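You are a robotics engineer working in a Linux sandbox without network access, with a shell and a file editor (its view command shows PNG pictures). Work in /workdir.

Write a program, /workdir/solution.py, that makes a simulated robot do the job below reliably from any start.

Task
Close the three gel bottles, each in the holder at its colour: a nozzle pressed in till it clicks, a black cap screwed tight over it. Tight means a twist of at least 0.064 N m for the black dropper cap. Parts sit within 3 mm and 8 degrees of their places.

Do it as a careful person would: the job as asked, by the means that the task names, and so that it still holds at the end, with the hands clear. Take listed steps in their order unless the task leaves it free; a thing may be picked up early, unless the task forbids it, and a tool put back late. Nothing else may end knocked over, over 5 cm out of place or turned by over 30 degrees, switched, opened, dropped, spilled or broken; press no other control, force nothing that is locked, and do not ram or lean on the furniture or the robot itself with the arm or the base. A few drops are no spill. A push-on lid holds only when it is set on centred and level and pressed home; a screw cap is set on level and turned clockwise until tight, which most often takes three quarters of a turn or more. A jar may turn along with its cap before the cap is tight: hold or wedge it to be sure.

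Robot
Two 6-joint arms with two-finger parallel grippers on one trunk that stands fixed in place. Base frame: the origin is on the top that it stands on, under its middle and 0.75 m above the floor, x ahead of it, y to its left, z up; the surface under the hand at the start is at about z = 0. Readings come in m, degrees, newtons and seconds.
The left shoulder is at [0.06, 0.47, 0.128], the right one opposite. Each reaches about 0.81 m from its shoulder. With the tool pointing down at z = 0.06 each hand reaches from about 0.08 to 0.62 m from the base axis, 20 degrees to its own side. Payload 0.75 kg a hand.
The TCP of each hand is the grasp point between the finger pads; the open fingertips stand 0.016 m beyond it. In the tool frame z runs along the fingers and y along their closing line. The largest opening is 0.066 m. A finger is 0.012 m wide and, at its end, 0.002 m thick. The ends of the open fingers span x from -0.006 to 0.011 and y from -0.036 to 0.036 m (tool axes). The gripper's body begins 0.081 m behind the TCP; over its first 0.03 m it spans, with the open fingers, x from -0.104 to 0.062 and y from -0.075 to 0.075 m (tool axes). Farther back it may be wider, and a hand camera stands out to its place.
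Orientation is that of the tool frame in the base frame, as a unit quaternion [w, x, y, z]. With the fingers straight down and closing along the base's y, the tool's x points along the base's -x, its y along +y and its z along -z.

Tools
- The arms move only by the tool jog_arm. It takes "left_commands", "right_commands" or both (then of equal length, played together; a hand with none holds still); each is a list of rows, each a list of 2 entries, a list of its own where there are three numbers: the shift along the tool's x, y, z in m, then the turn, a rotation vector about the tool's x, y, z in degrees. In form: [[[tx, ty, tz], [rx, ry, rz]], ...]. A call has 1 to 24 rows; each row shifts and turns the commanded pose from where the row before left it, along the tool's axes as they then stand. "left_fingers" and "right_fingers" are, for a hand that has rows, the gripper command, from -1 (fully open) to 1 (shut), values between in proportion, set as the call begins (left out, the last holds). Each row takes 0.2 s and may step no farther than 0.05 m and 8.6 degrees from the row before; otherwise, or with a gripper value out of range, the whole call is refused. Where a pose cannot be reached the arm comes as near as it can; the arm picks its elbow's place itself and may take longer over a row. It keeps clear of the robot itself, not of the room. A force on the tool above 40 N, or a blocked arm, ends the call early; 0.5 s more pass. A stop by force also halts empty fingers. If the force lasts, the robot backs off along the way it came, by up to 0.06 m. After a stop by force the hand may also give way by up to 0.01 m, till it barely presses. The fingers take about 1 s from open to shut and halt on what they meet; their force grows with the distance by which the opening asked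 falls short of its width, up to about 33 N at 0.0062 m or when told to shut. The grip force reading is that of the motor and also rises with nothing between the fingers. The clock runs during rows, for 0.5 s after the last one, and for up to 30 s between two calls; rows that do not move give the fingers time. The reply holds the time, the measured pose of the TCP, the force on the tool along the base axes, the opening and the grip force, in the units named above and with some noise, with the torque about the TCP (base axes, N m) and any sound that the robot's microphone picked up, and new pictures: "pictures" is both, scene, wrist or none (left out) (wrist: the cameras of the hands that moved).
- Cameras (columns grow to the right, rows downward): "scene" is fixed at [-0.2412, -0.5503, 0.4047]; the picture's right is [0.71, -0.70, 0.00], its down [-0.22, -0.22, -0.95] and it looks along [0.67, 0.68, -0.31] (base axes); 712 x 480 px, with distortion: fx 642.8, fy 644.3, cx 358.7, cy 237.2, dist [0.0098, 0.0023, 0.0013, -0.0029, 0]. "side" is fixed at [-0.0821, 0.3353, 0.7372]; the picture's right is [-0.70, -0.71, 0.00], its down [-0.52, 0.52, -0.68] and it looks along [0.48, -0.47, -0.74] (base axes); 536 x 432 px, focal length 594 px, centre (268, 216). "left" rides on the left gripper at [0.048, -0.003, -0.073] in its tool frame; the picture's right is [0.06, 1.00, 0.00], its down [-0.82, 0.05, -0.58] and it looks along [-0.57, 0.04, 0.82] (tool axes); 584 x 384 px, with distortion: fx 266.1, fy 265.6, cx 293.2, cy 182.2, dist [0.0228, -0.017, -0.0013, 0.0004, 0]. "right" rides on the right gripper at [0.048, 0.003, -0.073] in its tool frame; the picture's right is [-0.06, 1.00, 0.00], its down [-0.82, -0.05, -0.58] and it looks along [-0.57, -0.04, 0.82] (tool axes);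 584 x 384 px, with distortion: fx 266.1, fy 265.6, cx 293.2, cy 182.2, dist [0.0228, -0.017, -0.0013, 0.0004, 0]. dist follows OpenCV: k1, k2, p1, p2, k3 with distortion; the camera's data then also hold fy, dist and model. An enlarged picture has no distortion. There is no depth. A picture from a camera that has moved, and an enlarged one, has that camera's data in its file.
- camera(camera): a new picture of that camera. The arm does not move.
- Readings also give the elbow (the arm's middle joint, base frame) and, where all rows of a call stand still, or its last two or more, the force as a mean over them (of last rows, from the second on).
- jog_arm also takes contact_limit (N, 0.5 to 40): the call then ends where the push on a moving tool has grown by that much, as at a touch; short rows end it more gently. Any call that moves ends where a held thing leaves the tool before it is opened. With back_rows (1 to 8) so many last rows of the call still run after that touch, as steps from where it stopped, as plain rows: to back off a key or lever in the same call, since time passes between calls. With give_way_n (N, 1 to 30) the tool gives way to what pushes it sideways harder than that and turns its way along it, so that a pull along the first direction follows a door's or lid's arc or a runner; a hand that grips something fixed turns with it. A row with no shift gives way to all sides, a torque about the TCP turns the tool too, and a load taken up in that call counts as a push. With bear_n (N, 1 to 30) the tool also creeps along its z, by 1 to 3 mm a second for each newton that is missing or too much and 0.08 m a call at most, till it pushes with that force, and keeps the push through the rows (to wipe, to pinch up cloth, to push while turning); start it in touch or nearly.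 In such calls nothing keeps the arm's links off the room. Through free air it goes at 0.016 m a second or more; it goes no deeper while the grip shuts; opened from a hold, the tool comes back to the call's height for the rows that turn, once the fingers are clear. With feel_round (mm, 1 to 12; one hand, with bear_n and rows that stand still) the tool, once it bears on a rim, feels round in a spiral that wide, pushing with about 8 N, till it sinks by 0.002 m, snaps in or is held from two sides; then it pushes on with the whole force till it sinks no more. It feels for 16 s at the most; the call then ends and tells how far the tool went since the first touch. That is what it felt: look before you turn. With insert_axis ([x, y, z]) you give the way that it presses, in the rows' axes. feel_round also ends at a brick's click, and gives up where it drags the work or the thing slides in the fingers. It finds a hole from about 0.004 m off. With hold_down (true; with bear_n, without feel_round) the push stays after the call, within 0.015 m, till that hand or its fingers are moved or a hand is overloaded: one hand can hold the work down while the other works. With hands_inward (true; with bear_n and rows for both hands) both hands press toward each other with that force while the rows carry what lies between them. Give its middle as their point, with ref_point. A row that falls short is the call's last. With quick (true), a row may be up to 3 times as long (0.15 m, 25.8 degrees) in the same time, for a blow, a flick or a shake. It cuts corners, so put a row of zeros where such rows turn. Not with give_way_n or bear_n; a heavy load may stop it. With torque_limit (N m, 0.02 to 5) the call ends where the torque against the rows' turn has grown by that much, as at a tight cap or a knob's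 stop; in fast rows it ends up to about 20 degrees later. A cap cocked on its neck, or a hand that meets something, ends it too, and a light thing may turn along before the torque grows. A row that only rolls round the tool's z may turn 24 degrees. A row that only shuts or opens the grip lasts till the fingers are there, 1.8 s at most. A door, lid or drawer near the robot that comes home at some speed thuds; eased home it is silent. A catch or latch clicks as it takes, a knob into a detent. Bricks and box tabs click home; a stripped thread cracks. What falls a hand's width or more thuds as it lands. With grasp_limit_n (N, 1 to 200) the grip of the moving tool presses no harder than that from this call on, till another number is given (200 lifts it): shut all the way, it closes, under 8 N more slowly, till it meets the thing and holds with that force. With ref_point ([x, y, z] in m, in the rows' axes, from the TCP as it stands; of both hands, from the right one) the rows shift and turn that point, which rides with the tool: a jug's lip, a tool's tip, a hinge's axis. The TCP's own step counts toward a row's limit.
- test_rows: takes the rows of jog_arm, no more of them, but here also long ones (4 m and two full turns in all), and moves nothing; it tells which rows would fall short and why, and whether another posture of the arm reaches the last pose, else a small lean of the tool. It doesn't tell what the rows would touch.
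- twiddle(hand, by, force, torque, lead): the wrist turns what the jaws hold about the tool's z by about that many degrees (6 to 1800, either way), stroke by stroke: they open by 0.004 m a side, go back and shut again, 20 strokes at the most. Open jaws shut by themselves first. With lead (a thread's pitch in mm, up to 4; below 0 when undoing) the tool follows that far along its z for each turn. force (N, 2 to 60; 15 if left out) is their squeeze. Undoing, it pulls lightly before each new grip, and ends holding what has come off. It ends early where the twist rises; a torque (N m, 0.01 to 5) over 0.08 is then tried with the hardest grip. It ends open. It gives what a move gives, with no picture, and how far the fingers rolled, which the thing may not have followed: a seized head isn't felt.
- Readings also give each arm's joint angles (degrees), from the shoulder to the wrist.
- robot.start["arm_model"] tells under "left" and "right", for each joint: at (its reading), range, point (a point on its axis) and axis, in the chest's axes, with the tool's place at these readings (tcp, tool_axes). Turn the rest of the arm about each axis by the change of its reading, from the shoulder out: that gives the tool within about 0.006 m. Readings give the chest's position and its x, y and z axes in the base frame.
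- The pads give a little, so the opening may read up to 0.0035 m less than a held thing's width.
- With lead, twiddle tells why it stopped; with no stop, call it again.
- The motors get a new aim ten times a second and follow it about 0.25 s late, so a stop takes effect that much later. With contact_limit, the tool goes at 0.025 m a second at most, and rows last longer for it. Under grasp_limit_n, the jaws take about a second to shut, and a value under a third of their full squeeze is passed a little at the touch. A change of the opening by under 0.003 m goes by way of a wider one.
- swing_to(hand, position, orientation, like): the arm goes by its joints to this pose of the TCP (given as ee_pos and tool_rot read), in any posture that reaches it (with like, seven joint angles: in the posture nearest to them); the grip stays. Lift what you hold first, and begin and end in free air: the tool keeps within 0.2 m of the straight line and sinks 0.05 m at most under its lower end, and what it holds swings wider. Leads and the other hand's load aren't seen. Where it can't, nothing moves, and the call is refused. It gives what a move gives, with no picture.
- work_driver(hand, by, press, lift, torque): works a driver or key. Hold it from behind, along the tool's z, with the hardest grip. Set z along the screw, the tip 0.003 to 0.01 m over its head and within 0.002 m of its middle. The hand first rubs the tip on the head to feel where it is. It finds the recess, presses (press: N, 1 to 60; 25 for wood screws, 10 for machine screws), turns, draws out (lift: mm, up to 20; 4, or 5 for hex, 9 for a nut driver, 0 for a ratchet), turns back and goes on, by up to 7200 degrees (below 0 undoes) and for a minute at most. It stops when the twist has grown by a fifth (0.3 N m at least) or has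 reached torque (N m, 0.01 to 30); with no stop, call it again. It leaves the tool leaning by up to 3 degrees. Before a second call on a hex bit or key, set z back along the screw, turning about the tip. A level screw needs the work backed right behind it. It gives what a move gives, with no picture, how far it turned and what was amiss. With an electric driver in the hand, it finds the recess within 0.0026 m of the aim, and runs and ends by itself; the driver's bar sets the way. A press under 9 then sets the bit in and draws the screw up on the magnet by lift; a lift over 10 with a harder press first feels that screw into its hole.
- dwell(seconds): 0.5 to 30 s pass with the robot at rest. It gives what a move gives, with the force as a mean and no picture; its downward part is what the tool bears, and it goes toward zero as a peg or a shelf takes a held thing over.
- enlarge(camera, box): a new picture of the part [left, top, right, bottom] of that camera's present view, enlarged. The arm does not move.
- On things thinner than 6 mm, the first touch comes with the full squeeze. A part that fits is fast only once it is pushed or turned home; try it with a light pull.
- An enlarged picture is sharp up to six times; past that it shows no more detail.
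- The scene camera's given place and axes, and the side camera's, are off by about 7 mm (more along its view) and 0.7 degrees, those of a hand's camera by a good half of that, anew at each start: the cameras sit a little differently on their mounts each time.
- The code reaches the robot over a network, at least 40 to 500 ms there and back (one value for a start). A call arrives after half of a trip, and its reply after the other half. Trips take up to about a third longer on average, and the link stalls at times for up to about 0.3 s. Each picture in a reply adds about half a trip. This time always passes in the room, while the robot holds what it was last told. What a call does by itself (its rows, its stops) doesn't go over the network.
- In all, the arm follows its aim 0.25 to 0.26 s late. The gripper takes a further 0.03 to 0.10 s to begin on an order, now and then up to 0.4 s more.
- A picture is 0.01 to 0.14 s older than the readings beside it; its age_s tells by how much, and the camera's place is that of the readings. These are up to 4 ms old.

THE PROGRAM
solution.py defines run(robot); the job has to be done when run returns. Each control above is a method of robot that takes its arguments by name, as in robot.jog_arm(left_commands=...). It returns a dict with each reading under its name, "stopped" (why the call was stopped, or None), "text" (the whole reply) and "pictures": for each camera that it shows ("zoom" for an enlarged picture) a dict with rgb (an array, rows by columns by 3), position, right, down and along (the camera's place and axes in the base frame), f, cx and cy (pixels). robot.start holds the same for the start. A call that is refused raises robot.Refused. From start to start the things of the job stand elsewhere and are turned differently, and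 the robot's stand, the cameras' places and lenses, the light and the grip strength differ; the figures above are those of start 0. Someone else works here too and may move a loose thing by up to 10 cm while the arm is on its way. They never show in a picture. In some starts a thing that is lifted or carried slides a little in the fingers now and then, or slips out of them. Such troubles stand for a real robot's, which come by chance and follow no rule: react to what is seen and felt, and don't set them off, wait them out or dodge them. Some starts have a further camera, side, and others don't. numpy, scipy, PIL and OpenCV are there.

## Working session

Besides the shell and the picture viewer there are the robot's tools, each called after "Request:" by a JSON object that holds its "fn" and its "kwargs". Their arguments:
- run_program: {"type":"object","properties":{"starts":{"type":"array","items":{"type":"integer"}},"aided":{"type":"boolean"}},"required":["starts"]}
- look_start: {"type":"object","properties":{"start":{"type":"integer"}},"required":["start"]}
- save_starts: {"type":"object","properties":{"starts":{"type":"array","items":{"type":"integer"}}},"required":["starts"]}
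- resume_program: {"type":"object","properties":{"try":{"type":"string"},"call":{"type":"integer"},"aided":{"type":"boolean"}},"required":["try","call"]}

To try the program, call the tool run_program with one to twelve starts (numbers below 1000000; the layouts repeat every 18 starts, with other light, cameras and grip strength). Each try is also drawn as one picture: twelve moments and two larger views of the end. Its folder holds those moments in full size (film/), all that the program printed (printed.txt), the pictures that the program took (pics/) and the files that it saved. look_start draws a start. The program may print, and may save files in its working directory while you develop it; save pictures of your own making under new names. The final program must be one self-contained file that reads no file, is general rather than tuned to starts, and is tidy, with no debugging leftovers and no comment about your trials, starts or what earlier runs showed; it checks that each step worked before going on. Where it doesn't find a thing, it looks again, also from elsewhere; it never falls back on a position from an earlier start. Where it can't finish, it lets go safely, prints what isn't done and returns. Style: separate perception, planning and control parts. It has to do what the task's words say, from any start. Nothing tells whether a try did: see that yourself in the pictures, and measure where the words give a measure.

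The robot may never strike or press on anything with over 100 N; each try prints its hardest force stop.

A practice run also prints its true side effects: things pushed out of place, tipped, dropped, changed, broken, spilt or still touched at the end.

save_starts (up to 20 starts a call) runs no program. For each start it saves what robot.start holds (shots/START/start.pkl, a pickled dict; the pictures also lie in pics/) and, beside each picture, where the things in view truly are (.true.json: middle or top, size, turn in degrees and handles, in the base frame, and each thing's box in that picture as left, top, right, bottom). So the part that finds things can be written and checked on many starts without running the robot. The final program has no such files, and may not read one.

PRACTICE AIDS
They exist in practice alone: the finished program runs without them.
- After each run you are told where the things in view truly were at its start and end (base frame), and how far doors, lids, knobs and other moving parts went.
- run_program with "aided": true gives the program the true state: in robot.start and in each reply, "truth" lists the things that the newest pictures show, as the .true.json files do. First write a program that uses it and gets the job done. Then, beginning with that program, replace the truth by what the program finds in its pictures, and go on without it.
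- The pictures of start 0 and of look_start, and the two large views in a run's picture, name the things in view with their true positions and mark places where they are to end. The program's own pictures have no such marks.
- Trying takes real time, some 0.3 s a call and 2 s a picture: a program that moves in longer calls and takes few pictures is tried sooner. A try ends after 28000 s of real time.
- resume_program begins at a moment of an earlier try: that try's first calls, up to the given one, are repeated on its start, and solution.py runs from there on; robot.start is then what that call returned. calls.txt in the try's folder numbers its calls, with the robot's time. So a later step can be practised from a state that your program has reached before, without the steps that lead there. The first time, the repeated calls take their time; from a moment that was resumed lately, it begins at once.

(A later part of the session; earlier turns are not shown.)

Request:
{"fn": "run_program", "kwargs": {"starts": [7002,7020,7005,7017,7003,7009,7010,7038,7004,7008,7012,7016], "aided": true}}

```text
start 7002: the program ran to its end; ended at 1551 s after 879 calls; force stops 0; side effects: none; picture: runs/029_start7002/film.png
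truly, at the start (base frame, m): bottle holder middle [0.302, -0.047, 0.022], turned -96.0 degrees; green gel bottle middle [0.389, 0.071, 0.047], turned 20.0 degrees; red gel bottle middle [0.318, 0.141, 0.047], turned -158.0 degrees; blue gel bottle middle [0.381, 0.152, 0.047], turned -96.0 degrees; dropper nozzle middle [0.471, 0.026, 0.016], turned 146.0 degrees; dropper nozzle middle [0.474, -0.1, 0.025], turned 145.0 degrees; dropper nozzle middle [0.37, -0.111, 0.025], turned -101.0 degrees; black dropper cap middle [0.186, -0.124, 0.012], turned 88.0 degrees; black dropper cap middle [0.309, -0.248, 0.031], turned 177.0 degrees; black dropper cap middle [0.439, -0.197, 0.031], turned -1.0 degrees; grey project board middle [0.351, -0.051, 0.011], turned -96.0 degrees; leaflet middle [0.62, -0.05, 0.133], turned -90.0 degrees
truly, at the end (base frame, m): bottle holder middle [0.297, -0.048, 0.022], turned -97.0 degrees; green gel bottle middle [0.308, 0.013, 0.053], turned -9.0 degrees; red gel bottle middle [0.301, -0.048, 0.053], turned 82.0 degrees; blue gel bottle middle [0.294, -0.11, 0.053], turned 171.0 degrees; dropper nozzle middle [0.308, 0.013, 0.098], turned -85.0 degrees; dropper nozzle middle [0.301, -0.048, 0.098], turned 152.0 degrees; dropper nozzle middle [0.294, -0.11, 0.098], turned -82.0 degrees; black dropper cap middle [0.308, 0.013, 0.099], turned 4.0 degrees; black dropper cap middle [0.294, -0.11, 0.099], turned -170.0 degrees; black dropper cap middle [0.301, -0.048, 0.099], turned 27.0 degrees; blue painting t-shirt middle [0.372, -0.727, 0.044]; grey project board middle [0.349, -0.052, 0.011], turned -96.0 degrees
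The blue bottle's nozzle has clicked in.
The red bottle's nozzle has clicked in.
The green bottle's nozzle has clicked in.
The blue bottle's cap is tight at 0.137 N m.
The red bottle's cap is tight at 0.132 N m.
The green bottle's cap is tight at 0.186 N m.
All three bottles are closed.

start 7020: the program ran to its end; ended at 1804 s after 923 calls; force stops 0; side effects: none; picture: runs/029_start7020/film.png
truly, at the start (base frame, m): bottle holder middle [0.302, -0.047, 0.022], turned -96.0 degrees; green gel bottle middle [0.389, 0.071, 0.047], turned 20.0 degrees; red gel bottle middle [0.318, 0.141, 0.047], turned -158.0 degrees; blue gel bottle middle [0.381, 0.151, 0.047], turned -96.0 degrees; dropper nozzle middle [0.471, 0.026, 0.016], turned 146.0 degrees; dropper nozzle middle [0.474, -0.1, 0.025], turned 145.0 degrees; dropper nozzle middle [0.37, -0.111, 0.025], turned -101.0 degrees; black dropper cap middle [0.186, -0.125, 0.012], turned 88.0 degrees; black dropper cap middle [0.309, -0.248, 0.031], turned 177.0 degrees; black dropper cap middle [0.439, -0.197, 0.031], turned -1.0 degrees; grey project board middle [0.351, -0.052, 0.011], turned -96.0 degrees; leaflet middle [0.62, -0.05, 0.133], turned -90.0 degrees
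truly, at the end (base frame, m): bottle holder middle [0.298, -0.05, 0.022], turned -97.0 degrees; green gel bottle middle [0.31, 0.011, 0.053], turned -9.0 degrees; red gel bottle middle [0.302, -0.05, 0.053], turned 81.0 degrees; blue gel bottle middle [0.294, -0.112, 0.053], turned 171.0 degrees; dropper nozzle middle [0.31, 0.011, 0.098], turned -54.0 degrees; dropper nozzle middle [0.302, -0.05, 0.098], turned 151.0 degrees; dropper nozzle middle [0.294, -0.112, 0.098], turned -82.0 degrees; black dropper cap middle [0.31, 0.011, 0.099], turned -89.0 degrees; black dropper cap middle [0.294, -0.112, 0.099], turned -177.0 degrees; black dropper cap middle [0.302, -0.05, 0.099], turned 19.0 degrees; blue painting t-shirt middle [0.372, -0.727, 0.044]; grey project board middle [0.35, -0.053, 0.011], turned -96.0 degrees
The blue bottle's nozzle has clicked in.
The red bottle's nozzle has clicked in.
The green bottle's nozzle has clicked in.
The blue bottle's cap is tight at 0.141 N m.
The red bottle's cap is tight at 0.233 N m.
Looking again: the cap is not where it was.
The green bottle's cap is tight at 0.111 N m.
All three bottles are closed.

start 7005: the program ran to its end; ended at 1791 s after 851 calls; force stops 0; side effects: none; picture: runs/029_start7005/film.png
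truly, at the start (base frame, m): bottle holder middle [0.188, -0.002, 0.022], turned 35.0 degrees; green gel bottle middle [0.307, 0.141, 0.047], turned 86.0 degrees; red gel bottle middle [0.133, 0.152, 0.047], turned 91.0 degrees; blue gel bottle middle [0.236, 0.321, 0.038], turned 167.0 degrees; dropper nozzle middle [0.377, 0.043, 0.025], turned 81.0 degrees; dropper nozzle middle [0.377, -0.005, 0.016], turned -85.0 degrees; dropper nozzle middle [0.339, -0.07, 0.028], turned -86.0 degrees; black dropper cap middle [0.148, -0.172, 0.031], turned 145.0 degrees; black dropper cap middle [0.234, -0.303, 0.012], turned 179.0 degrees; black dropper cap middle [0.325, -0.142, 0.031], turned 44.0 degrees; leaflet middle [0.52, 0.018, 0.133], turned -90.0 degrees; grey project board middle [0.256, -0.028, 0.011], turned -86.0 degrees
truly, at the end (base frame, m): bottle holder middle [0.185, -0.004, 0.022], turned 34.0 degrees; green gel bottle middle [0.131, -0.036, 0.053], turned 32.0 degrees; red gel bottle middle [0.183, -0.001, 0.053], turned 122.0 degrees; blue gel bottle middle [0.234, 0.033, 0.053], turned 32.0 degrees; dropper nozzle middle [0.234, 0.033, 0.098], turned 66.0 degrees; dropper nozzle middle [0.131, -0.036, 0.098], turned 110.0 degrees; dropper nozzle middle [0.183, -0.001, 0.098], turned -70.0 degrees; black dropper cap middle [0.131, -0.036, 0.099], turned 154.0 degrees; black dropper cap middle [0.234, 0.033, 0.099], turned 45.0 degrees; black dropper cap middle [0.183, -0.001, 0.099], turned 68.0 degrees; blue painting t-shirt middle [0.272, -0.677, 0.044]
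Looking again: the left arm stopped: stopped in row 8 (left hand): the held thing left the tool; the commanded pose is now the measured one.
The blue bottle's nozzle has clicked in.
The red bottle's nozzle has clicked in.
The green bottle's nozzle has clicked in.
The green bottle's cap is tight at 0.112 N m.
Looking again: the cap is not where it was.
The red bottle's cap is tight at 0.114 N m.
The blue bottle's cap is tight at 0.170 N m.
All three bottles are closed.

start 7017: the program ran to its end; ended at 1397 s after 752 calls; force stops 0; side effects: none; picture: runs/029_start7017/film.png
truly, at the start (base frame, m): bottle holder middle [0.179, 0.019, 0.022], turned -90.0 degrees; green gel bottle middle [0.36, 0.11, 0.047], turned -108.0 degrees; red gel bottle middle [0.163, 0.167, 0.047], turned 36.0 degrees; blue gel bottle middle [0.226, 0.236, 0.047], turned 81.0 degrees; dropper nozzle middle [0.285, 0.084, 0.025], turned 8.0 degrees; dropper nozzle middle [0.368, 0.02, 0.025], turned -57.0 degrees; dropper nozzle middle [0.326, -0.088, 0.025], turned 90.0 degrees; black dropper cap middle [0.151, -0.144, 0.031], turned -24.0 degrees; black dropper cap middle [0.259, -0.272, 0.012], turned -178.0 degrees; black dropper cap middle [0.309, -0.152, 0.031], turned 168.0 degrees; leaflet middle [0.525, -0.001, 0.133], turned -89.0 degrees; grey project board middle [0.249, 0.005, 0.011], turned -85.0 degrees
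truly, at the end (base frame, m): bottle holder middle [0.177, 0.017, 0.022], turned -91.0 degrees; green gel bottle middle [0.182, 0.079, 0.053], turned 177.0 degrees; red gel bottle middle [0.181, 0.017, 0.053], turned -3.0 degrees; blue gel bottle middle [0.18, -0.045, 0.053], turned 87.0 degrees; dropper nozzle middle [0.182, 0.079, 0.098], turned -6.0 degrees; dropper nozzle middle [0.181, 0.017, 0.098], turned -72.0 degrees; dropper nozzle middle [0.179, -0.045, 0.098], turned 103.0 degrees; black dropper cap middle [0.18, -0.045, 0.099], turned -22.0 degrees; black dropper cap middle [0.182, 0.079, 0.099], turned -29.0 degrees; black dropper cap middle [0.181, 0.017, 0.099], turned -164.0 degrees; blue painting t-shirt middle [0.272, -0.677, 0.044]
The green bottle's nozzle has clicked in.
The blue bottle's nozzle has clicked in.
The red bottle's nozzle has clicked in.
The blue bottle's cap is tight at 0.111 N m.
The red bottle's cap is tight at 0.136 N m.
The green bottle's cap is tight at 0.117 N m.
All three bottles are closed.

start 7003: the program ran to its end; ended at 1477 s after 877 calls; force stops 0; side effects: none; picture: runs/029_start7003/film.png
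truly, at the start (base frame, m): bottle holder middle [0.261, 0.025, 0.022], turned -92.0 degrees; green gel bottle middle [0.345, 0.221, 0.047], turned 177.0 degrees; red gel bottle middle [0.193, 0.114, 0.047], turned 43.0 degrees; blue gel bottle middle [0.289, 0.339, 0.017], turned 20.0 degrees; dropper nozzle middle [0.415, 0.079, 0.025], turned 68.0 degrees; dropper nozzle middle [0.339, 0.04, 0.025], turned -75.0 degrees; dropper nozzle middle [0.444, -0.041, 0.016], turned 73.0 degrees; black dropper cap middle [0.153, -0.045, 0.012], turned 108.0 degrees; black dropper cap middle [0.282, -0.153, 0.031], turned 39.0 degrees; black dropper cap middle [0.393, -0.116, 0.031], turned -115.0 degrees; grey project board middle [0.31, 0.024, 0.011], turned -92.0 degrees; leaflet middle [0.581, -0.014, 0.133], turned -90.0 degrees
truly, at the end (base frame, m): bottle holder middle [0.257, 0.028, 0.022], turned -92.0 degrees; green gel bottle middle [0.264, 0.09, 0.053], turned 86.0 degrees; red gel bottle middle [0.261, 0.028, 0.053], turned -4.0 degrees; blue gel bottle middle [0.259, -0.034, 0.053], turned -94.0 degrees; dropper nozzle middle [0.264, 0.09, 0.098], turned 11.0 degrees; dropper nozzle middle [0.261, 0.028, 0.098], turned -92.0 degrees; dropper nozzle middle [0.259, -0.034, 0.098], turned -49.0 degrees; black dropper cap middle [0.264, 0.09, 0.099], turned -29.0 degrees; black dropper cap middle [0.259, -0.034, 0.099], turned 35.0 degrees; black dropper cap middle [0.261, 0.028, 0.099], turned -86.0 degrees; blue painting t-shirt middle [0.322, -0.627, 0.044]
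The red bottle's nozzle has clicked in.
The green bottle's nozzle has clicked in.
The blue bottle's nozzle has clicked in.
The blue bottle's cap is tight at 0.151 N m.
The red bottle's cap is tight at 0.115 N m.
The green bottle's cap is tight at 0.134 N m.
All three bottles are closed.

start 7009: the program ran to its end; ended at 1559 s after 902 calls; force stops 0; side effects: none; picture: runs/029_start7009/film.png
truly, at the start (base frame, m): bottle holder middle [0.267, 0.128, 0.022], turned -93.0 degrees; green gel bottle middle [0.438, 0.243, 0.047], turned -172.0 degrees; red gel bottle middle [0.248, 0.318, 0.047], turned 81.0 degrees; blue gel bottle middle [0.482, 0.424, 0.017], turned -167.0 degrees; dropper nozzle middle [0.444, 0.14, 0.025], turned -101.0 degrees; dropper nozzle middle [0.468, 0.098, 0.007], turned -80.0 degrees; dropper nozzle middle [0.438, 0.066, 0.025], turned 118.0 degrees; black dropper cap middle [0.276, -0.019, 0.031], turned -179.0 degrees; black dropper cap middle [0.331, -0.08, 0.031], turned -96.0 degrees; black dropper cap middle [0.436, -0.048, 0.031], turned -47.0 degrees; grey project board middle [0.316, 0.126, 0.011], turned -93.0 degrees; leaflet middle [0.581, 0.112, 0.133], turned -89.0 degrees
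truly, at the end (base frame, m): bottle holder middle [0.26, 0.137, 0.022], turned -93.0 degrees; green gel bottle middle [0.268, 0.199, 0.053], turned 85.0 degrees; red gel bottle middle [0.264, 0.137, 0.053], turned -5.0 degrees; blue gel bottle middle [0.261, 0.075, 0.053], turned 175.0 degrees; dropper nozzle middle [0.265, 0.137, 0.098], turned -107.0 degrees; dropper nozzle middle [0.268, 0.199, 0.098], turned 163.0 degrees; dropper nozzle middle [0.261, 0.075, 0.098], turned 101.0 degrees; black dropper cap middle [0.261, 0.075, 0.099], turned 178.0 degrees; black dropper cap middle [0.264, 0.137, 0.099], turned -86.0 degrees; black dropper cap middle [0.268, 0.199, 0.099], turned 22.0 degrees; blue painting t-shirt middle [0.322, -0.577, 0.044]; grey project board middle [0.314, 0.128, 0.011], turned -93.0 degrees
The blue bottle's nozzle has clicked in.
The red bottle's nozzle has clicked in.
Looking again: the nozzle is not firmly between the fingers.
The green bottle's nozzle has clicked in.
The blue bottle's cap is tight at 0.199 N m.
Looking again: the cap is not where it was.
The red bottle's cap is tight at 0.186 N m.
The green bottle's cap is tight at 0.206 N m.
All three bottles are closed.

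start 7010: the program ran to its end; ended at 1571 s after 821 calls; force stops 0; side effects: none; picture: runs/029_start7010/film.png
truly, at the start (base frame, m): bottle holder middle [0.255, 0.045, 0.022], turned 172.0 degrees; green gel bottle middle [0.474, 0.173, 0.033], turned 170.0 degrees; red gel bottle middle [0.198, 0.198, 0.047], turned -179.0 degrees; blue gel bottle middle [0.299, 0.263, 0.047], turned -95.0 degrees; dropper nozzle middle [0.437, 0.108, 0.016], turned 33.0 degrees; dropper nozzle middle [0.444, 0.023, 0.007], turned -97.0 degrees; dropper nozzle middle [0.336, -0.026, 0.025], turned -128.0 degrees; black dropper cap middle [0.161, -0.03, 0.031], turned -43.0 degrees; black dropper cap middle [0.287, -0.165, 0.031], turned 142.0 degrees; black dropper cap middle [0.384, -0.102, 0.031], turned -9.0 degrees; grey project board middle [0.289, 0.053, 0.011], turned -96.0 degrees; leaflet middle [0.584, 0.037, 0.133], turned -91.0 degrees
truly, at the end (base frame, m): bottle holder middle [0.255, 0.05, 0.022], turned 171.0 degrees; green gel bottle middle [0.315, 0.037, 0.053], turned -101.0 degrees; red gel bottle middle [0.254, 0.046, 0.053], turned 169.0 degrees; blue gel bottle middle [0.193, 0.056, 0.053], turned -101.0 degrees; dropper nozzle middle [0.254, 0.046, 0.098], turned 142.0 degrees; dropper nozzle middle [0.193, 0.056, 0.098], turned -146.0 degrees; dropper nozzle middle [0.315, 0.037, 0.098], turned -84.0 degrees; black dropper cap middle [0.193, 0.056, 0.099], turned -31.0 degrees; black dropper cap middle [0.315, 0.037, 0.099], turned -161.0 degrees; black dropper cap middle [0.254, 0.046, 0.099], turned 6.0 degrees; blue painting t-shirt middle [0.322, -0.627, 0.044]; grey project board middle [0.289, 0.055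, 0.011], turned -96.0 degrees
The green bottle's nozzle has clicked in.
The red bottle's nozzle has clicked in.
The blue bottle's nozzle has clicked in.
The blue bottle's cap is tight at 0.138 N m.
The red bottle's cap is tight at 0.113 N m.
The green bottle's cap is tight at 0.121 N m.
All three bottles are closed.

start 7038: the program ran to its end; ended at 1797 s after 896 calls; force stops 0; side effects: none; picture: runs/029_start7038/film.png
truly, at the start (base frame, m): bottle holder middle [0.302, -0.047, 0.022], turned -96.0 degrees; green gel bottle middle [0.389, 0.071, 0.047], turned 20.0 degrees; red gel bottle middle [0.318, 0.141, 0.047], turned -158.0 degrees; blue gel bottle middle [0.381, 0.151, 0.047], turned -96.0 degrees; dropper nozzle middle [0.471, 0.026, 0.016], turned 146.0 degrees; dropper nozzle middle [0.474, -0.1, 0.025], turned 145.0 degrees; dropper nozzle middle [0.37, -0.111, 0.025], turned -101.0 degrees; black dropper cap middle [0.186, -0.125, 0.012], turned 88.0 degrees; black dropper cap middle [0.309, -0.248, 0.031], turned 177.0 degrees; black dropper cap middle [0.439, -0.197, 0.031], turned -1.0 degrees; grey project board middle [0.351, -0.052, 0.011], turned -96.0 degrees; leaflet middle [0.62, -0.05, 0.133], turned -90.0 degrees
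truly, at the end (base frame, m): bottle holder middle [0.302, -0.042, 0.022], turned -96.0 degrees; green gel bottle middle [0.313, 0.019, 0.053], turned -8.0 degrees; red gel bottle middle [0.306, -0.043, 0.053], turned 82.0 degrees; blue gel bottle middle [0.299, -0.104, 0.053], turned 172.0 degrees; dropper nozzle middle [0.313, 0.019, 0.098], turned -83.0 degrees; dropper nozzle middle [0.306, -0.043, 0.098], turned 152.0 degrees; dropper nozzle middle [0.299, -0.104, 0.098], turned -83.0 degrees; black dropper cap middle [0.313, 0.019, 0.099], turned -83.0 degrees; black dropper cap middle [0.299, -0.104, 0.099], turned -172.0 degrees; black dropper cap middle [0.306, -0.043, 0.099], turned 18.0 degrees; blue painting t-shirt middle [0.372, -0.727, 0.044]; grey project board middle [0.351, -0.05, 0.011], turned -96.0 degrees
The blue bottle's nozzle has clicked in.
The red bottle's nozzle has clicked in.
The green bottle's nozzle has clicked in.
The blue bottle's cap is tight at 0.116 N m.
The red bottle's cap is tight at 0.197 N m.
The green bottle's cap is tight at 0.121 N m.
All three bottles are closed.

start 7004: the program ran to its end; ended at 1614 s after 896 calls; force stops 0; side effects: none; picture: runs/029_start7004/film.png
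truly, at the start (base frame, m): bottle holder middle [0.18, -0.009, 0.022], turned -10.0 degrees; green gel bottle middle [0.321, 0.107, 0.047], turned -170.0 degrees; red gel bottle middle [0.087, 0.13, 0.017], turned -168.0 degrees; blue gel bottle middle [0.285, 0.284, 0.017], turned -105.0 degrees; dropper nozzle middle [0.368, 0.06, 0.025], turned -22.0 degrees; dropper nozzle middle [0.384, 0.018, 0.025], turned 173.0 degrees; dropper nozzle middle [0.281, -0.086, 0.025], turned -157.0 degrees; black dropper cap middle [0.126, -0.102, 0.031], turned 31.0 degrees; black dropper cap middle [0.254, -0.185, 0.031], turned -169.0 degrees; black dropper cap middle [0.306, -0.163, 0.031], turned -94.0 degrees; leaflet middle [0.532, 0.034, 0.133], turned -90.0 degrees; grey project board middle [0.255, -0.019, 0.011], turned -94.0 degrees
truly, at the end (base frame, m): bottle holder middle [0.178, -0.012, 0.022], turned -13.0 degrees; green gel bottle middle [0.118, 0.006, 0.053], turned -105.0 degrees; red gel bottle middle [0.178, -0.008, 0.053], turned 166.0 degrees; blue gel bottle middle [0.239, -0.021, 0.053], turned -104.0 degrees; dropper nozzle middle [0.178, -0.008, 0.098], turned -24.0 degrees; dropper nozzle middle [0.118, 0.006, 0.098], turned 177.0 degrees; dropper nozzle middle [0.239, -0.021, 0.098], turned -159.0 degrees; black dropper cap middle [0.118, 0.006, 0.099], turned -8.0 degrees; black dropper cap middle [0.178, -0.008, 0.099], turned -146.0 degrees; black dropper cap middle [0.239, -0.021, 0.099], turned -88.0 degrees; blue painting t-shirt middle [0.272, -0.727, 0.044]
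The blue bottle's nozzle has clicked in.
The red bottle's nozzle has clicked in.
The green bottle's nozzle has clicked in.
The green bottle's cap is tight at 0.119 N m.
The blue bottle's cap is tight at 0.115 N m.
The red bottle's cap is tight at 0.114 N m.
All three bottles are closed.

start 7008: the program ran to its end; ended at 1790 s after 894 calls; force stops 0; side effects: none; picture: runs/029_start7008/film.png
truly, at the start (base frame, m): bottle holder middle [0.259, -0.025, 0.022], turned -89.0 degrees; green gel bottle middle [0.394, 0.14, 0.047], turned -98.0 degrees; red gel bottle middle [0.117, 0.072, 0.017], turned -156.0 degrees; blue gel bottle middle [0.307, 0.161, 0.047], turned -11.0 degrees; dropper nozzle middle [0.359, 0.073, 0.025], turned -88.0 degrees; dropper nozzle middle [0.418, -0.03, 0.025], turned 151.0 degrees; dropper nozzle middle [0.342, -0.077, 0.025], turned -123.0 degrees; black dropper cap middle [0.188, -0.124, 0.031], turned -121.0 degrees; black dropper cap middle [0.312, -0.229, 0.031], turned -89.0 degrees; black dropper cap middle [0.361, -0.143, 0.031], turned -99.0 degrees; grey project board middle [0.308, -0.024, 0.011], turned -89.0 degrees; leaflet middle [0.564, -0.044, 0.133], turned -92.0 degrees
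truly, at the end (base frame, m): bottle holder middle [0.253, -0.031, 0.022], turned -90.0 degrees; green gel bottle middle [0.257, 0.031, 0.053], turned 178.0 degrees; red gel bottle middle [0.257, -0.031, 0.053], turned 89.0 degrees; blue gel bottle middle [0.257, -0.093, 0.053], turned -92.0 degrees; dropper nozzle middle [0.257, 0.031, 0.098], turned -91.0 degrees; dropper nozzle middle [0.257, -0.031, 0.098], turned 56.0 degrees; dropper nozzle middle [0.257, -0.093, 0.098], turned -122.0 degrees; black dropper cap middle [0.257, -0.093, 0.099], turned -116.0 degrees; black dropper cap middle [0.257, 0.031, 0.099], turned -61.0 degrees; black dropper cap middle [0.257, -0.031, 0.099], turned -79.0 degrees; blue painting t-shirt middle [0.322, -0.677, 0.044]
Looking again: the red bottle is not where it was.
The blue bottle's nozzle has clicked in.
The green bottle's nozzle has clicked in.
The red bottle's nozzle has clicked in.
The blue bottle's cap is tight at 0.117 N m.
The red bottle's cap is tight at 0.110 N m.
The green bottle's cap is tight at 0.111 N m.
All three bottles are closed.

start 7012: the program ran to its end; ended at 1423 s after 776 calls; force stops 0; side effects: none; picture: runs/029_start7012/film.png
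truly, at the start (base frame, m): bottle holder middle [0.18, -0.009, 0.022], turned 6.0 degrees; green gel bottle middle [0.343, 0.185, 0.047], turned -39.0 degrees; red gel bottle middle [0.209, 0.183, 0.047], turned -9.0 degrees; blue gel bottle middle [0.271, 0.241, 0.047], turned 89.0 degrees; dropper nozzle middle [0.355, 0.126, 0.025], turned -72.0 degrees; dropper nozzle middle [0.302, 0.023, 0.025], turned -140.0 degrees; dropper nozzle middle [0.322, -0.024, 0.025], turned 30.0 degrees; black dropper cap middle [0.15, -0.115, 0.031], turned -46.0 degrees; black dropper cap middle [0.251, -0.229, 0.012], turned 1.0 degrees; black dropper cap middle [0.37, -0.108, 0.031], turned -2.0 degrees; leaflet middle [0.5, 0.125, 0.133], turned -91.0 degrees; grey project board middle [0.251, 0.053, 0.011], turned -89.0 degrees
truly, at the end (base frame, m): bottle holder middle [0.178, -0.009, 0.022], turned 6.0 degrees; green gel bottle middle [0.116, -0.012, 0.053], turned 4.0 degrees; red gel bottle middle [0.177, -0.005, 0.053], turned 4.0 degrees; blue gel bottle middle [0.239, 0.001, 0.053], turned -176.0 degrees; dropper nozzle middle [0.116, -0.012, 0.098], turned -22.0 degrees; dropper nozzle middle [0.239, 0.001, 0.098], turned 153.0 degrees; dropper nozzle middle [0.177, -0.005, 0.098], turned 4.0 degrees; black dropper cap middle [0.116, -0.012, 0.099], turned -35.0 degrees; black dropper cap middle [0.177, -0.005, 0.099], turned -64.0 degrees; black dropper cap middle [0.239, 0.001, 0.099], turned -5.0 degrees; blue painting t-shirt middle [0.272, -0.627, 0.044]; leaflet middle [0.5, 0.125, 0.133], turned -91.0 degrees; grey project board middle [0.251, 0.053, 0.011], turned -89.0 degrees
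The blue bottle's nozzle has clicked in.
The red bottle's nozzle has clicked in.
The green bottle's nozzle has clicked in.
The green bottle's cap is tight at 0.112 N m.
The blue bottle's cap is tight at 0.113 N m.
The red bottle's cap is tight at 0.112 N m.
All three bottles are closed.

start 7016: the program ran to its end; ended at 1331 s after 726 calls; force stops 0; side effects: none; picture: runs/029_start7016/film.png
truly, at the start (base frame, m): bottle holder middle [0.19, -0.079, 0.022], turned -151.0 degrees; green gel bottle middle [0.345, 0.044, 0.047], turned -109.0 degrees; red gel bottle middle [0.21, 0.074, 0.047], turned 7.0 degrees; blue gel bottle middle [0.248, 0.173, 0.047], turned 80.0 degrees; dropper nozzle middle [0.376, -0.038, 0.025], turned 138.0 degrees; dropper nozzle middle [0.331, -0.063, 0.028], turned -86.0 degrees; dropper nozzle middle [0.36, -0.095, 0.025], turned 79.0 degrees; black dropper cap middle [0.251, -0.203, 0.031], turned 37.0 degrees; black dropper cap middle [0.293, -0.266, 0.031], turned -92.0 degrees; black dropper cap middle [0.354, -0.246, 0.031], turned -68.0 degrees; grey project board middle [0.251, -0.069, 0.011], turned -86.0 degrees; leaflet middle [0.525, -0.037, 0.133], turned -92.0 degrees
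truly, at the end (base frame, m): bottle holder middle [0.189, -0.083, 0.022], turned -152.0 degrees; green gel bottle middle [0.245, -0.057, 0.053], turned -154.0 degrees; red gel bottle middle [0.191, -0.086, 0.053], turned -154.0 degrees; blue gel bottle middle [0.136, -0.116, 0.053], turned 27.0 degrees; dropper nozzle middle [0.136, -0.116, 0.098], turned 146.0 degrees; dropper nozzle middle [0.245, -0.057, 0.098], turned -74.0 degrees; dropper nozzle middle [0.191, -0.086, 0.098], turned 150.0 degrees; black dropper cap middle [0.191, -0.086, 0.099], turned 32.0 degrees; black dropper cap middle [0.245, -0.057, 0.099], turned -59.0 degrees; black dropper cap middle [0.136, -0.116, 0.099], turned -39.0 degrees; blue painting t-shirt middle [0.272, -0.727, 0.044]; grey project board middle [0.251, -0.07, 0.011], turned -86.0 degrees
The green bottle's nozzle has clicked in.
The red bottle's nozzle has clicked in.
The blue bottle's nozzle has clicked in.
The red bottle's cap is tight at 0.225 N m.
The green bottle's cap is tight at 0.128 N m.
The blue bottle's cap is tight at 0.134 N m.
All three bottles are closed.
```

```bash
cd /workdir; for r in runs/029_*; do echo == $r; grep -E "Traceback|RECOVER|ABSENT|!! .*(stopped|crack|thud)" $r/log.txt | cut -c1-200; done; echo; grep -h "stroke 0\.[0-9]*[1-9]" runs/029_*/log.txt | awk '{printf "%s %s %s %s | ", substr($4,1,5),$5,$6,$7; for(i=10;i<=NF;i++) printf "%s ",$i; print ""}' | sort -r | head -24; grep -h trim runs/029_*/log.txt | awk '{print $NF}' | sort -n | uniq -c
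```

```text
== runs/029_start7002
== runs/029_start7003
== runs/029_start7004
== runs/029_start7005
  81    237   !! left stopped in row 8 (left hand): the held thing left the tool; the commanded pose is now the measured one None
  81    237 RECOVER False [0.3  0.14 0.04] green bottle
 460   1034 RECOVER False [ 0.32 -0.14  0.03] None
== runs/029_start7008
 189    480 RECOVER False [0.12 0.06 0.02] None
== runs/029_start7009
 220    484 RECOVER False [0.47 0.1  0.01] None
 508    965 RECOVER False [ 0.33 -0.08  0.03] None
== runs/029_start7010
== runs/029_start7012
== runs/029_start7016
== runs/029_start7017
== runs/029_start7020
 734   1464 RECOVER False [ 0.18 -0.02  0.02] None
== runs/029_start7038

0.233 244 of 325 | 5 12 9 11 12 15 12 12 9 16 14 30 tilt 0.3 
0.224 247 of 325 | 7 7 9 11 14 17 12 15 12 17 10 22 tilt 0.6 
0.206 239 of 325 | 13 13 9 12 15 14 12 13 13 15 13 28 tilt 1.5 
0.198 255 of 330 | 10 13 12 14 14 14 13 15 11 13 15 28 tilt 1.2 
0.196 243 of 325 | 6 10 12 11 14 17 14 16 12 16 14 26 tilt 1.0 
0.186 232 of 325 | 4 6 12 10 11 13 14 11 10 10 13 23 tilt 1.8 
0.185 245 of 325 | 2 4 7 9 16 11 9 15 15 16 17 24 tilt 0.8 
0.169 232 of 325 | 3 1 8 5 5 9 14 17 16 13 15 25 tilt 1.2 
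0.151 267 of 325 | 14 11 15 9 13 14 9 0 8 8 17 16 tilt 0.6 
0.141 254 of 325 | 5 5 1 6 10 14 11 12 15 12 12 17 tilt 0.6 
0.137 230 of 325 | 3 2 8 8 8 11 6 12 8 13 10 17 tilt 0.9 
0.136 246 of 325 | 4 10 11 5 11 15 12 7 14 15 13 14 tilt 1.1 
0.135 259 of 325 | 7 10 10 9 9 7 12 10 -2 15 10 18 tilt 0.4 
0.134 239 of 325 | 5 1 -0 5 10 12 8 12 10 12 12 14 tilt 0.7 
0.133 250 of 325 | 2 3 5 9 9 10 9 21 10 14 12 16 tilt 2.3 
0.131 242 of 325 | 2 1 2 5 10 6 13 7 13 15 17 11 tilt 2.8 
0.128 222 of 325 | -4 6 3 -0 2 6 12 7 14 10 13 14 tilt 1.4 
0.121 241 of 320 | 4 1 4 4 3 4 -1 1 4 14 12 15 tilt 1.1 
0.121 229 of 325 | 4 2 3 6 3 12 13 8 11 11 13 13 tilt 0.7 
0.118 71 of 115 | 4 9 -0 2 6 7 10 17 12 10 13 15 tilt 1.5 
0.117 231 of 325 | 1 -1 3 2 3 1 6 14 7 10 13 12 tilt 1.3 
0.116 250 of 325 | 9 10 12 6 8 12 9 14 15 13 12 14 tilt 0.6 
0.116 235 of 325 | 6 2 4 8 9 12 8 12 14 9 19 16 tilt 2.0 
0.115 256 of 325 | 7 13 13 12 14 13 12 14 15 8 13 16 tilt 1.3 
     37 1
     84 2
     66 3
     51 4
     41 5
     26 6
     15 7
      9 8
      8 9
      4 10
      2 11
      1 12
      1 13
```

View /workdir/runs/029_start7009/film.png

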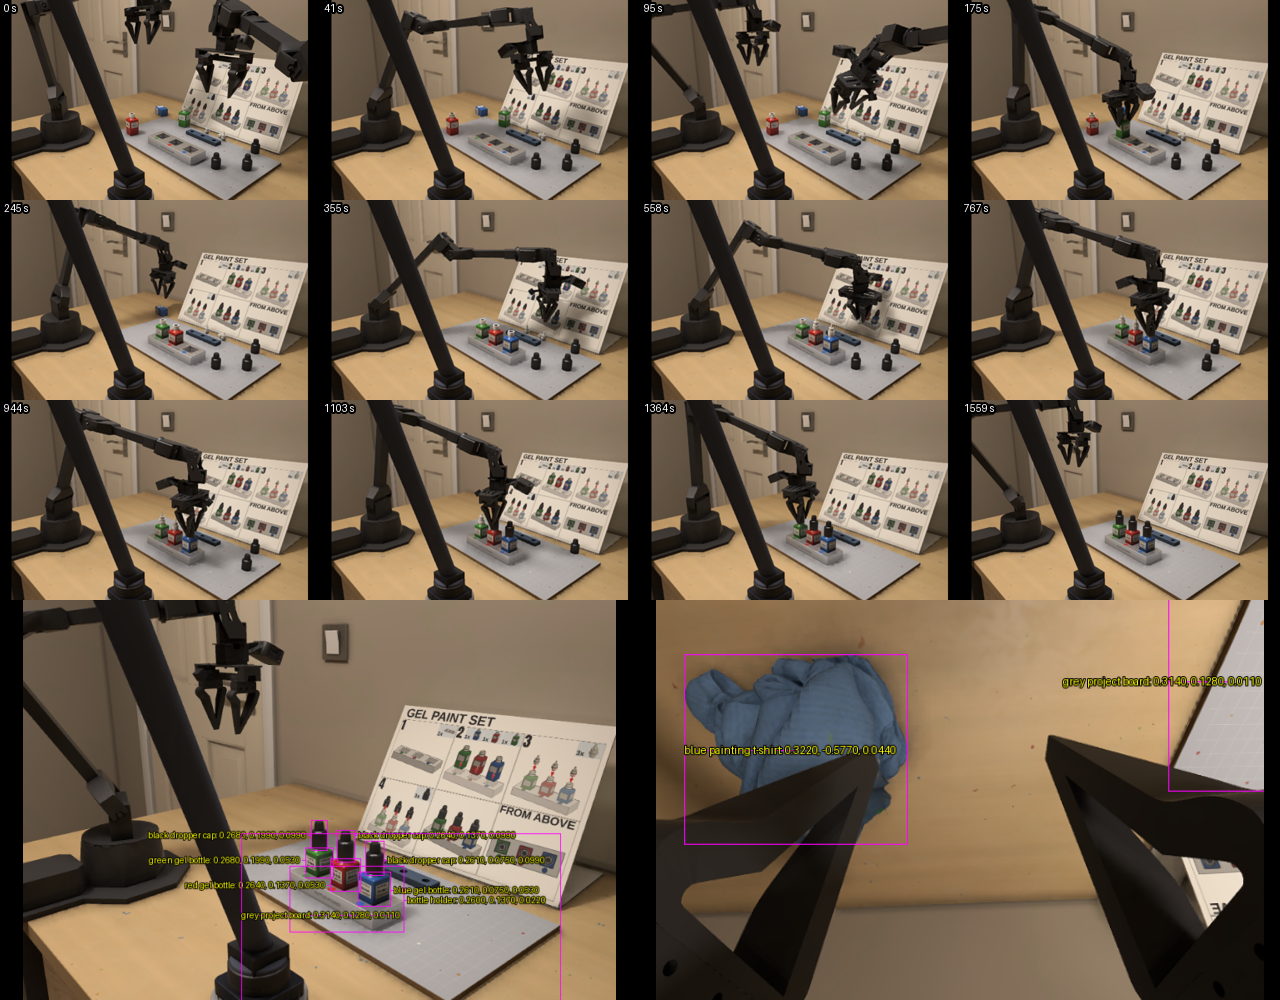

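```bash
cd /workdir; grep -n -B9 -A14 "not firmly" runs/029_start7009/log.txt | cut -c1-220; echo; grep -B14 -A8 "not where it was" runs/029_start7020/log.txt | cut -c1-220; echo; grep -B4 -A4 "not where it was" runs/029_start700[589]/log.txt | cut -c14-240
```

```text
102- 199    435   press 13 foot [-0.5  0.5  1. ] lean 1.2 op 12.6 F [2.9, -2.4, 10.2] snap
103- 199    435 PRINT The red bottle's nozzle has clicked in.
104- 203    441 DONE [2, 1, 2]
105- 210    460 closer [ 0.7  1.1  0.2 -0.3  0.4 -0.8] nozzle [468.  98.   9.] lean 101 sc 0.87
106-checkpoint 210 call 210 clock 460.1 cpu 88
107- 210    460 PICK nozzle [468.  98.   9.] lean 101 sc 0.87 left slant 108 h 16 op 26 cost 6.3 to [293. 280.  20.] lean 102
108- 213    472   confirm nozzle 1 [-0.  -0.5 -0.1 -0.   0.5  0.4] 0.83
109- 219    482   trim [-1.1  0.2 -2.4] -> [-0.  -0.2  0.7] calls 4
110- 220    484   shut  op 10.5 F [-3.2, 4.1, 0.1] 
111: 220    484 PRINT Looking again: the nozzle is not firmly between the fingers.
112- 220    484 RECOVER False [0.47 0.1  0.01] None
113- 232    509   holder True [-1.   0.6  0.   0.   0.  -0.5] 0.88
114- 232    509 review 4 nozzle [463.  98.   9.] lean 102 sc 0.84 missing [] cpu 99
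115- 239    536 closer [-0.4  0.2  0.3 -0.1 -0.4 -0.6] nozzle [462.  98.   9.] lean 102 sc 0.84
116-checkpoint 239 call 239 clock 536.1 cpu 103
117- 239    536 PICK nozzle [462.  98.   9.] lean 102 sc 0.84 left slant -116 h 21 op 26 cost 6.9 to [271. 271.  20.] lean 102
118- 241    543   confirm nozzle 1 [ 0.4  0.1 -0.4  0.1 -0.   0.4] 0.87
119- 248    555   trim [ 0.3  2.2 -0.4] -> [0.5 0.2 1. ] calls 5
120- 249    556   shut  op 15.5 F [-2.5, 3.3, 0.1] 
121- 251    559   in_hand [-0.3  0.1 -0.5 -0.2 -0.3 -0.5] 0.80 foot [19.2 -0.1  3.8] op 15.5
122- 253    565   in_hand [-0.3  0.   0.8 -0.6  0.7 -1.1] 0.78 foot [18.7 -0.4  4.5] op 15.5
123- 255    570   press 2.5 foot [270.8 271.3  20.9] lean 101.7 op 15.5 F [1.6, -1.7, 2.8] 
124- 259    575 PUT [2, 1, 2]
125- 265    588 closer [-0.5 -0.3 -0.6  0.4 -0.9 -1.9] nozzle [279. 280.  18.] lean 101 sc 0.77

 706   1375 DONE [3, 2, 3]
 712   1393 closer [-0.2  0.8 -0.3  1.3  2.2  0.7] cap [ 193. -123.   14.] lean 90 sc 0.79
checkpoint 712 call 712 clock 1393.1 cpu 129
 712   1393 PICK cap [ 193. -123.   14.] lean 90 sc 0.79 right slant 36 h 12 op 38 cost 5.0 to [180. -20.   0.] lean 0
 714   1406   confirm cap 1 [-4.  -0.6  1.1 -0.1 -6.8 -0.1] 0.83
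 717   1412   trim [-0.3  0.3 -0.9] -> [-0.2  0.1 -0.9] calls 1
 718   1413   shut  op 25.1 F [-0.7, 0.5, 0.3] 
 720   1417   in_hand [-2.8  0.2  1.8 -2.6 -0.9  0.3] 0.74 foot [-10.    0.6  24.9] op 25.1
 724   1434   in_hand [-0.9 -0.5 -0.2  0.   0.1  0. ] 0.91 foot [-9.9  0.6 25.1] op 25.1
 726   1439   press 2.5 foot [179.6 -17.4   3. ] lean 0.3 op 25.1 F [0.6, -1.0, 7.2] 
 730   1447 PUT [3, 2, 3]
checkpoint 730 call 730 clock 1447.1 cpu 134
 730   1447 PICK cap [180. -17.  17.] lean 0 sc 0.83 left slant 0 h 12 op 38 cost 0.7 last
 734   1464   confirm cap 1 GONE
 734   1464 PRINT Looking again: the cap is not where it was.
 734   1464 RECOVER False [ 0.18 -0.02  0.02] None
 744   1494   holder True [-1.7 -1.9  0.   0.   0.  -1.1] 0.90
 744   1494 review 4 cap [198.  79.  17.] lean 0 sc 0.98 missing [] cpu 141
checkpoint 744 call 744 clock 1494.1 cpu 142
 744   1494 PICK cap [198.  79.  17.] lean 0 sc 0.98 left slant 0 h 12 op 38 cost 0.6 last
 747   1510   confirm cap 1 [ 0.2 -1.1 -0.   0.   0.   0. ] 0.93
 752   1520   trim [-1.9  0.5 -3. ] -> [-0.1  0.3 -0.4] calls 3
 753   1522   shut  op 25.1 F [1.6, -2.8, 0.2] 

t7005/log.txt- 458   1027 DONE [2, 3, 2]
t7005/log.txt-checkpoint 458 call 458 clock 1026.8 cpu 94
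t7005/log.txt- 458   1027 PICK cap [ 321. -142.   26.] lean 0 sc 0.98 right slant 0 h 12 op 38 cost 1.0 last
t7005/log.txt- 460   1034   confirm cap 1 GONE
t7005/log.txt: 460   1034 PRINT Looking again: the cap is not where it was.
t7005/log.txt- 460   1034 RECOVER False [ 0.32 -0.14  0.03] None
t7005/log.txt- 469   1061   holder True [-1.3 -1.   0.   0.   0.   0. ] 0.91
t7005/log.txt- 469   1061 review 4 cap [ 241. -189.   26.] lean 0 sc 0.97 missing [] cpu 97
t7005/log.txt-checkpoint 469 call 469 clock 1060.7 cpu 98

t7008/log.txt- 184    462 closer [ 0.6 -1.6  2.3 -0.3  1.  -0.3] red bottle [121.  57.  19.] lean 90 sc 0.79
t7008/log.txt-checkpoint 184 call 184 clock 462.0 cpu 97
t7008/log.txt- 184    462 PICK red bottle [121.  57.  19.] lean 90 sc 0.79 right slant 56 h 32 op 46 cost 4.5 to [ 240. -180.    9.] lean 0
t7008/log.txt- 189    480   confirm red bottle 1 GONE
t7008/log.txt: 189    480 PRINT Looking again: the red bottle is not where it was.
t7008/log.txt- 189    480 RECOVER False [0.12 0.06 0.02] None
t7008/log.txt- 199    511   holder True [-0.2 -2.8  0.   0.   0.  -0.1] 0.73
t7008/log.txt- 199    511 review 4 red bottle [ 67. 136.  18.] lean 94 sc 0.63 missing [] cpu 120
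t7008/log.txt- 205    549 closer [-40.2  40.   -0.3   4.2  12.6 178.4] red bottle [ 70. 134.  19.] lean 90 sc 0.88

t7009/log.txt- 505    950 DONE [2, 2, 3]
t7009/log.txt-checkpoint 505 call 505 clock 949.7 cpu 130
t7009/log.txt- 505    950 PICK cap [334. -81.  26.] lean 0 sc 0.98 right slant 0 h 12 op 38 cost 1.3 to [140.  40.   0.] lean 0
t7009/log.txt- 508    965   confirm cap 1 GONE
t7009/log.txt: 508    965 PRINT Looking again: the cap is not where it was.
t7009/log.txt- 508    965 RECOVER False [ 0.33 -0.08  0.03] None
t7009/log.txt- 517    988   holder True [-2.7  3.5  0.   0.   0.  -0.7] 0.81
t7009/log.txt- 517    988 review 4 cap [330.  -4.  26.] lean 0 sc 0.94 missing [] cpu 132
t7009/log.txt-checkpoint 517 call 517 clock 987.8 cpu 133
```

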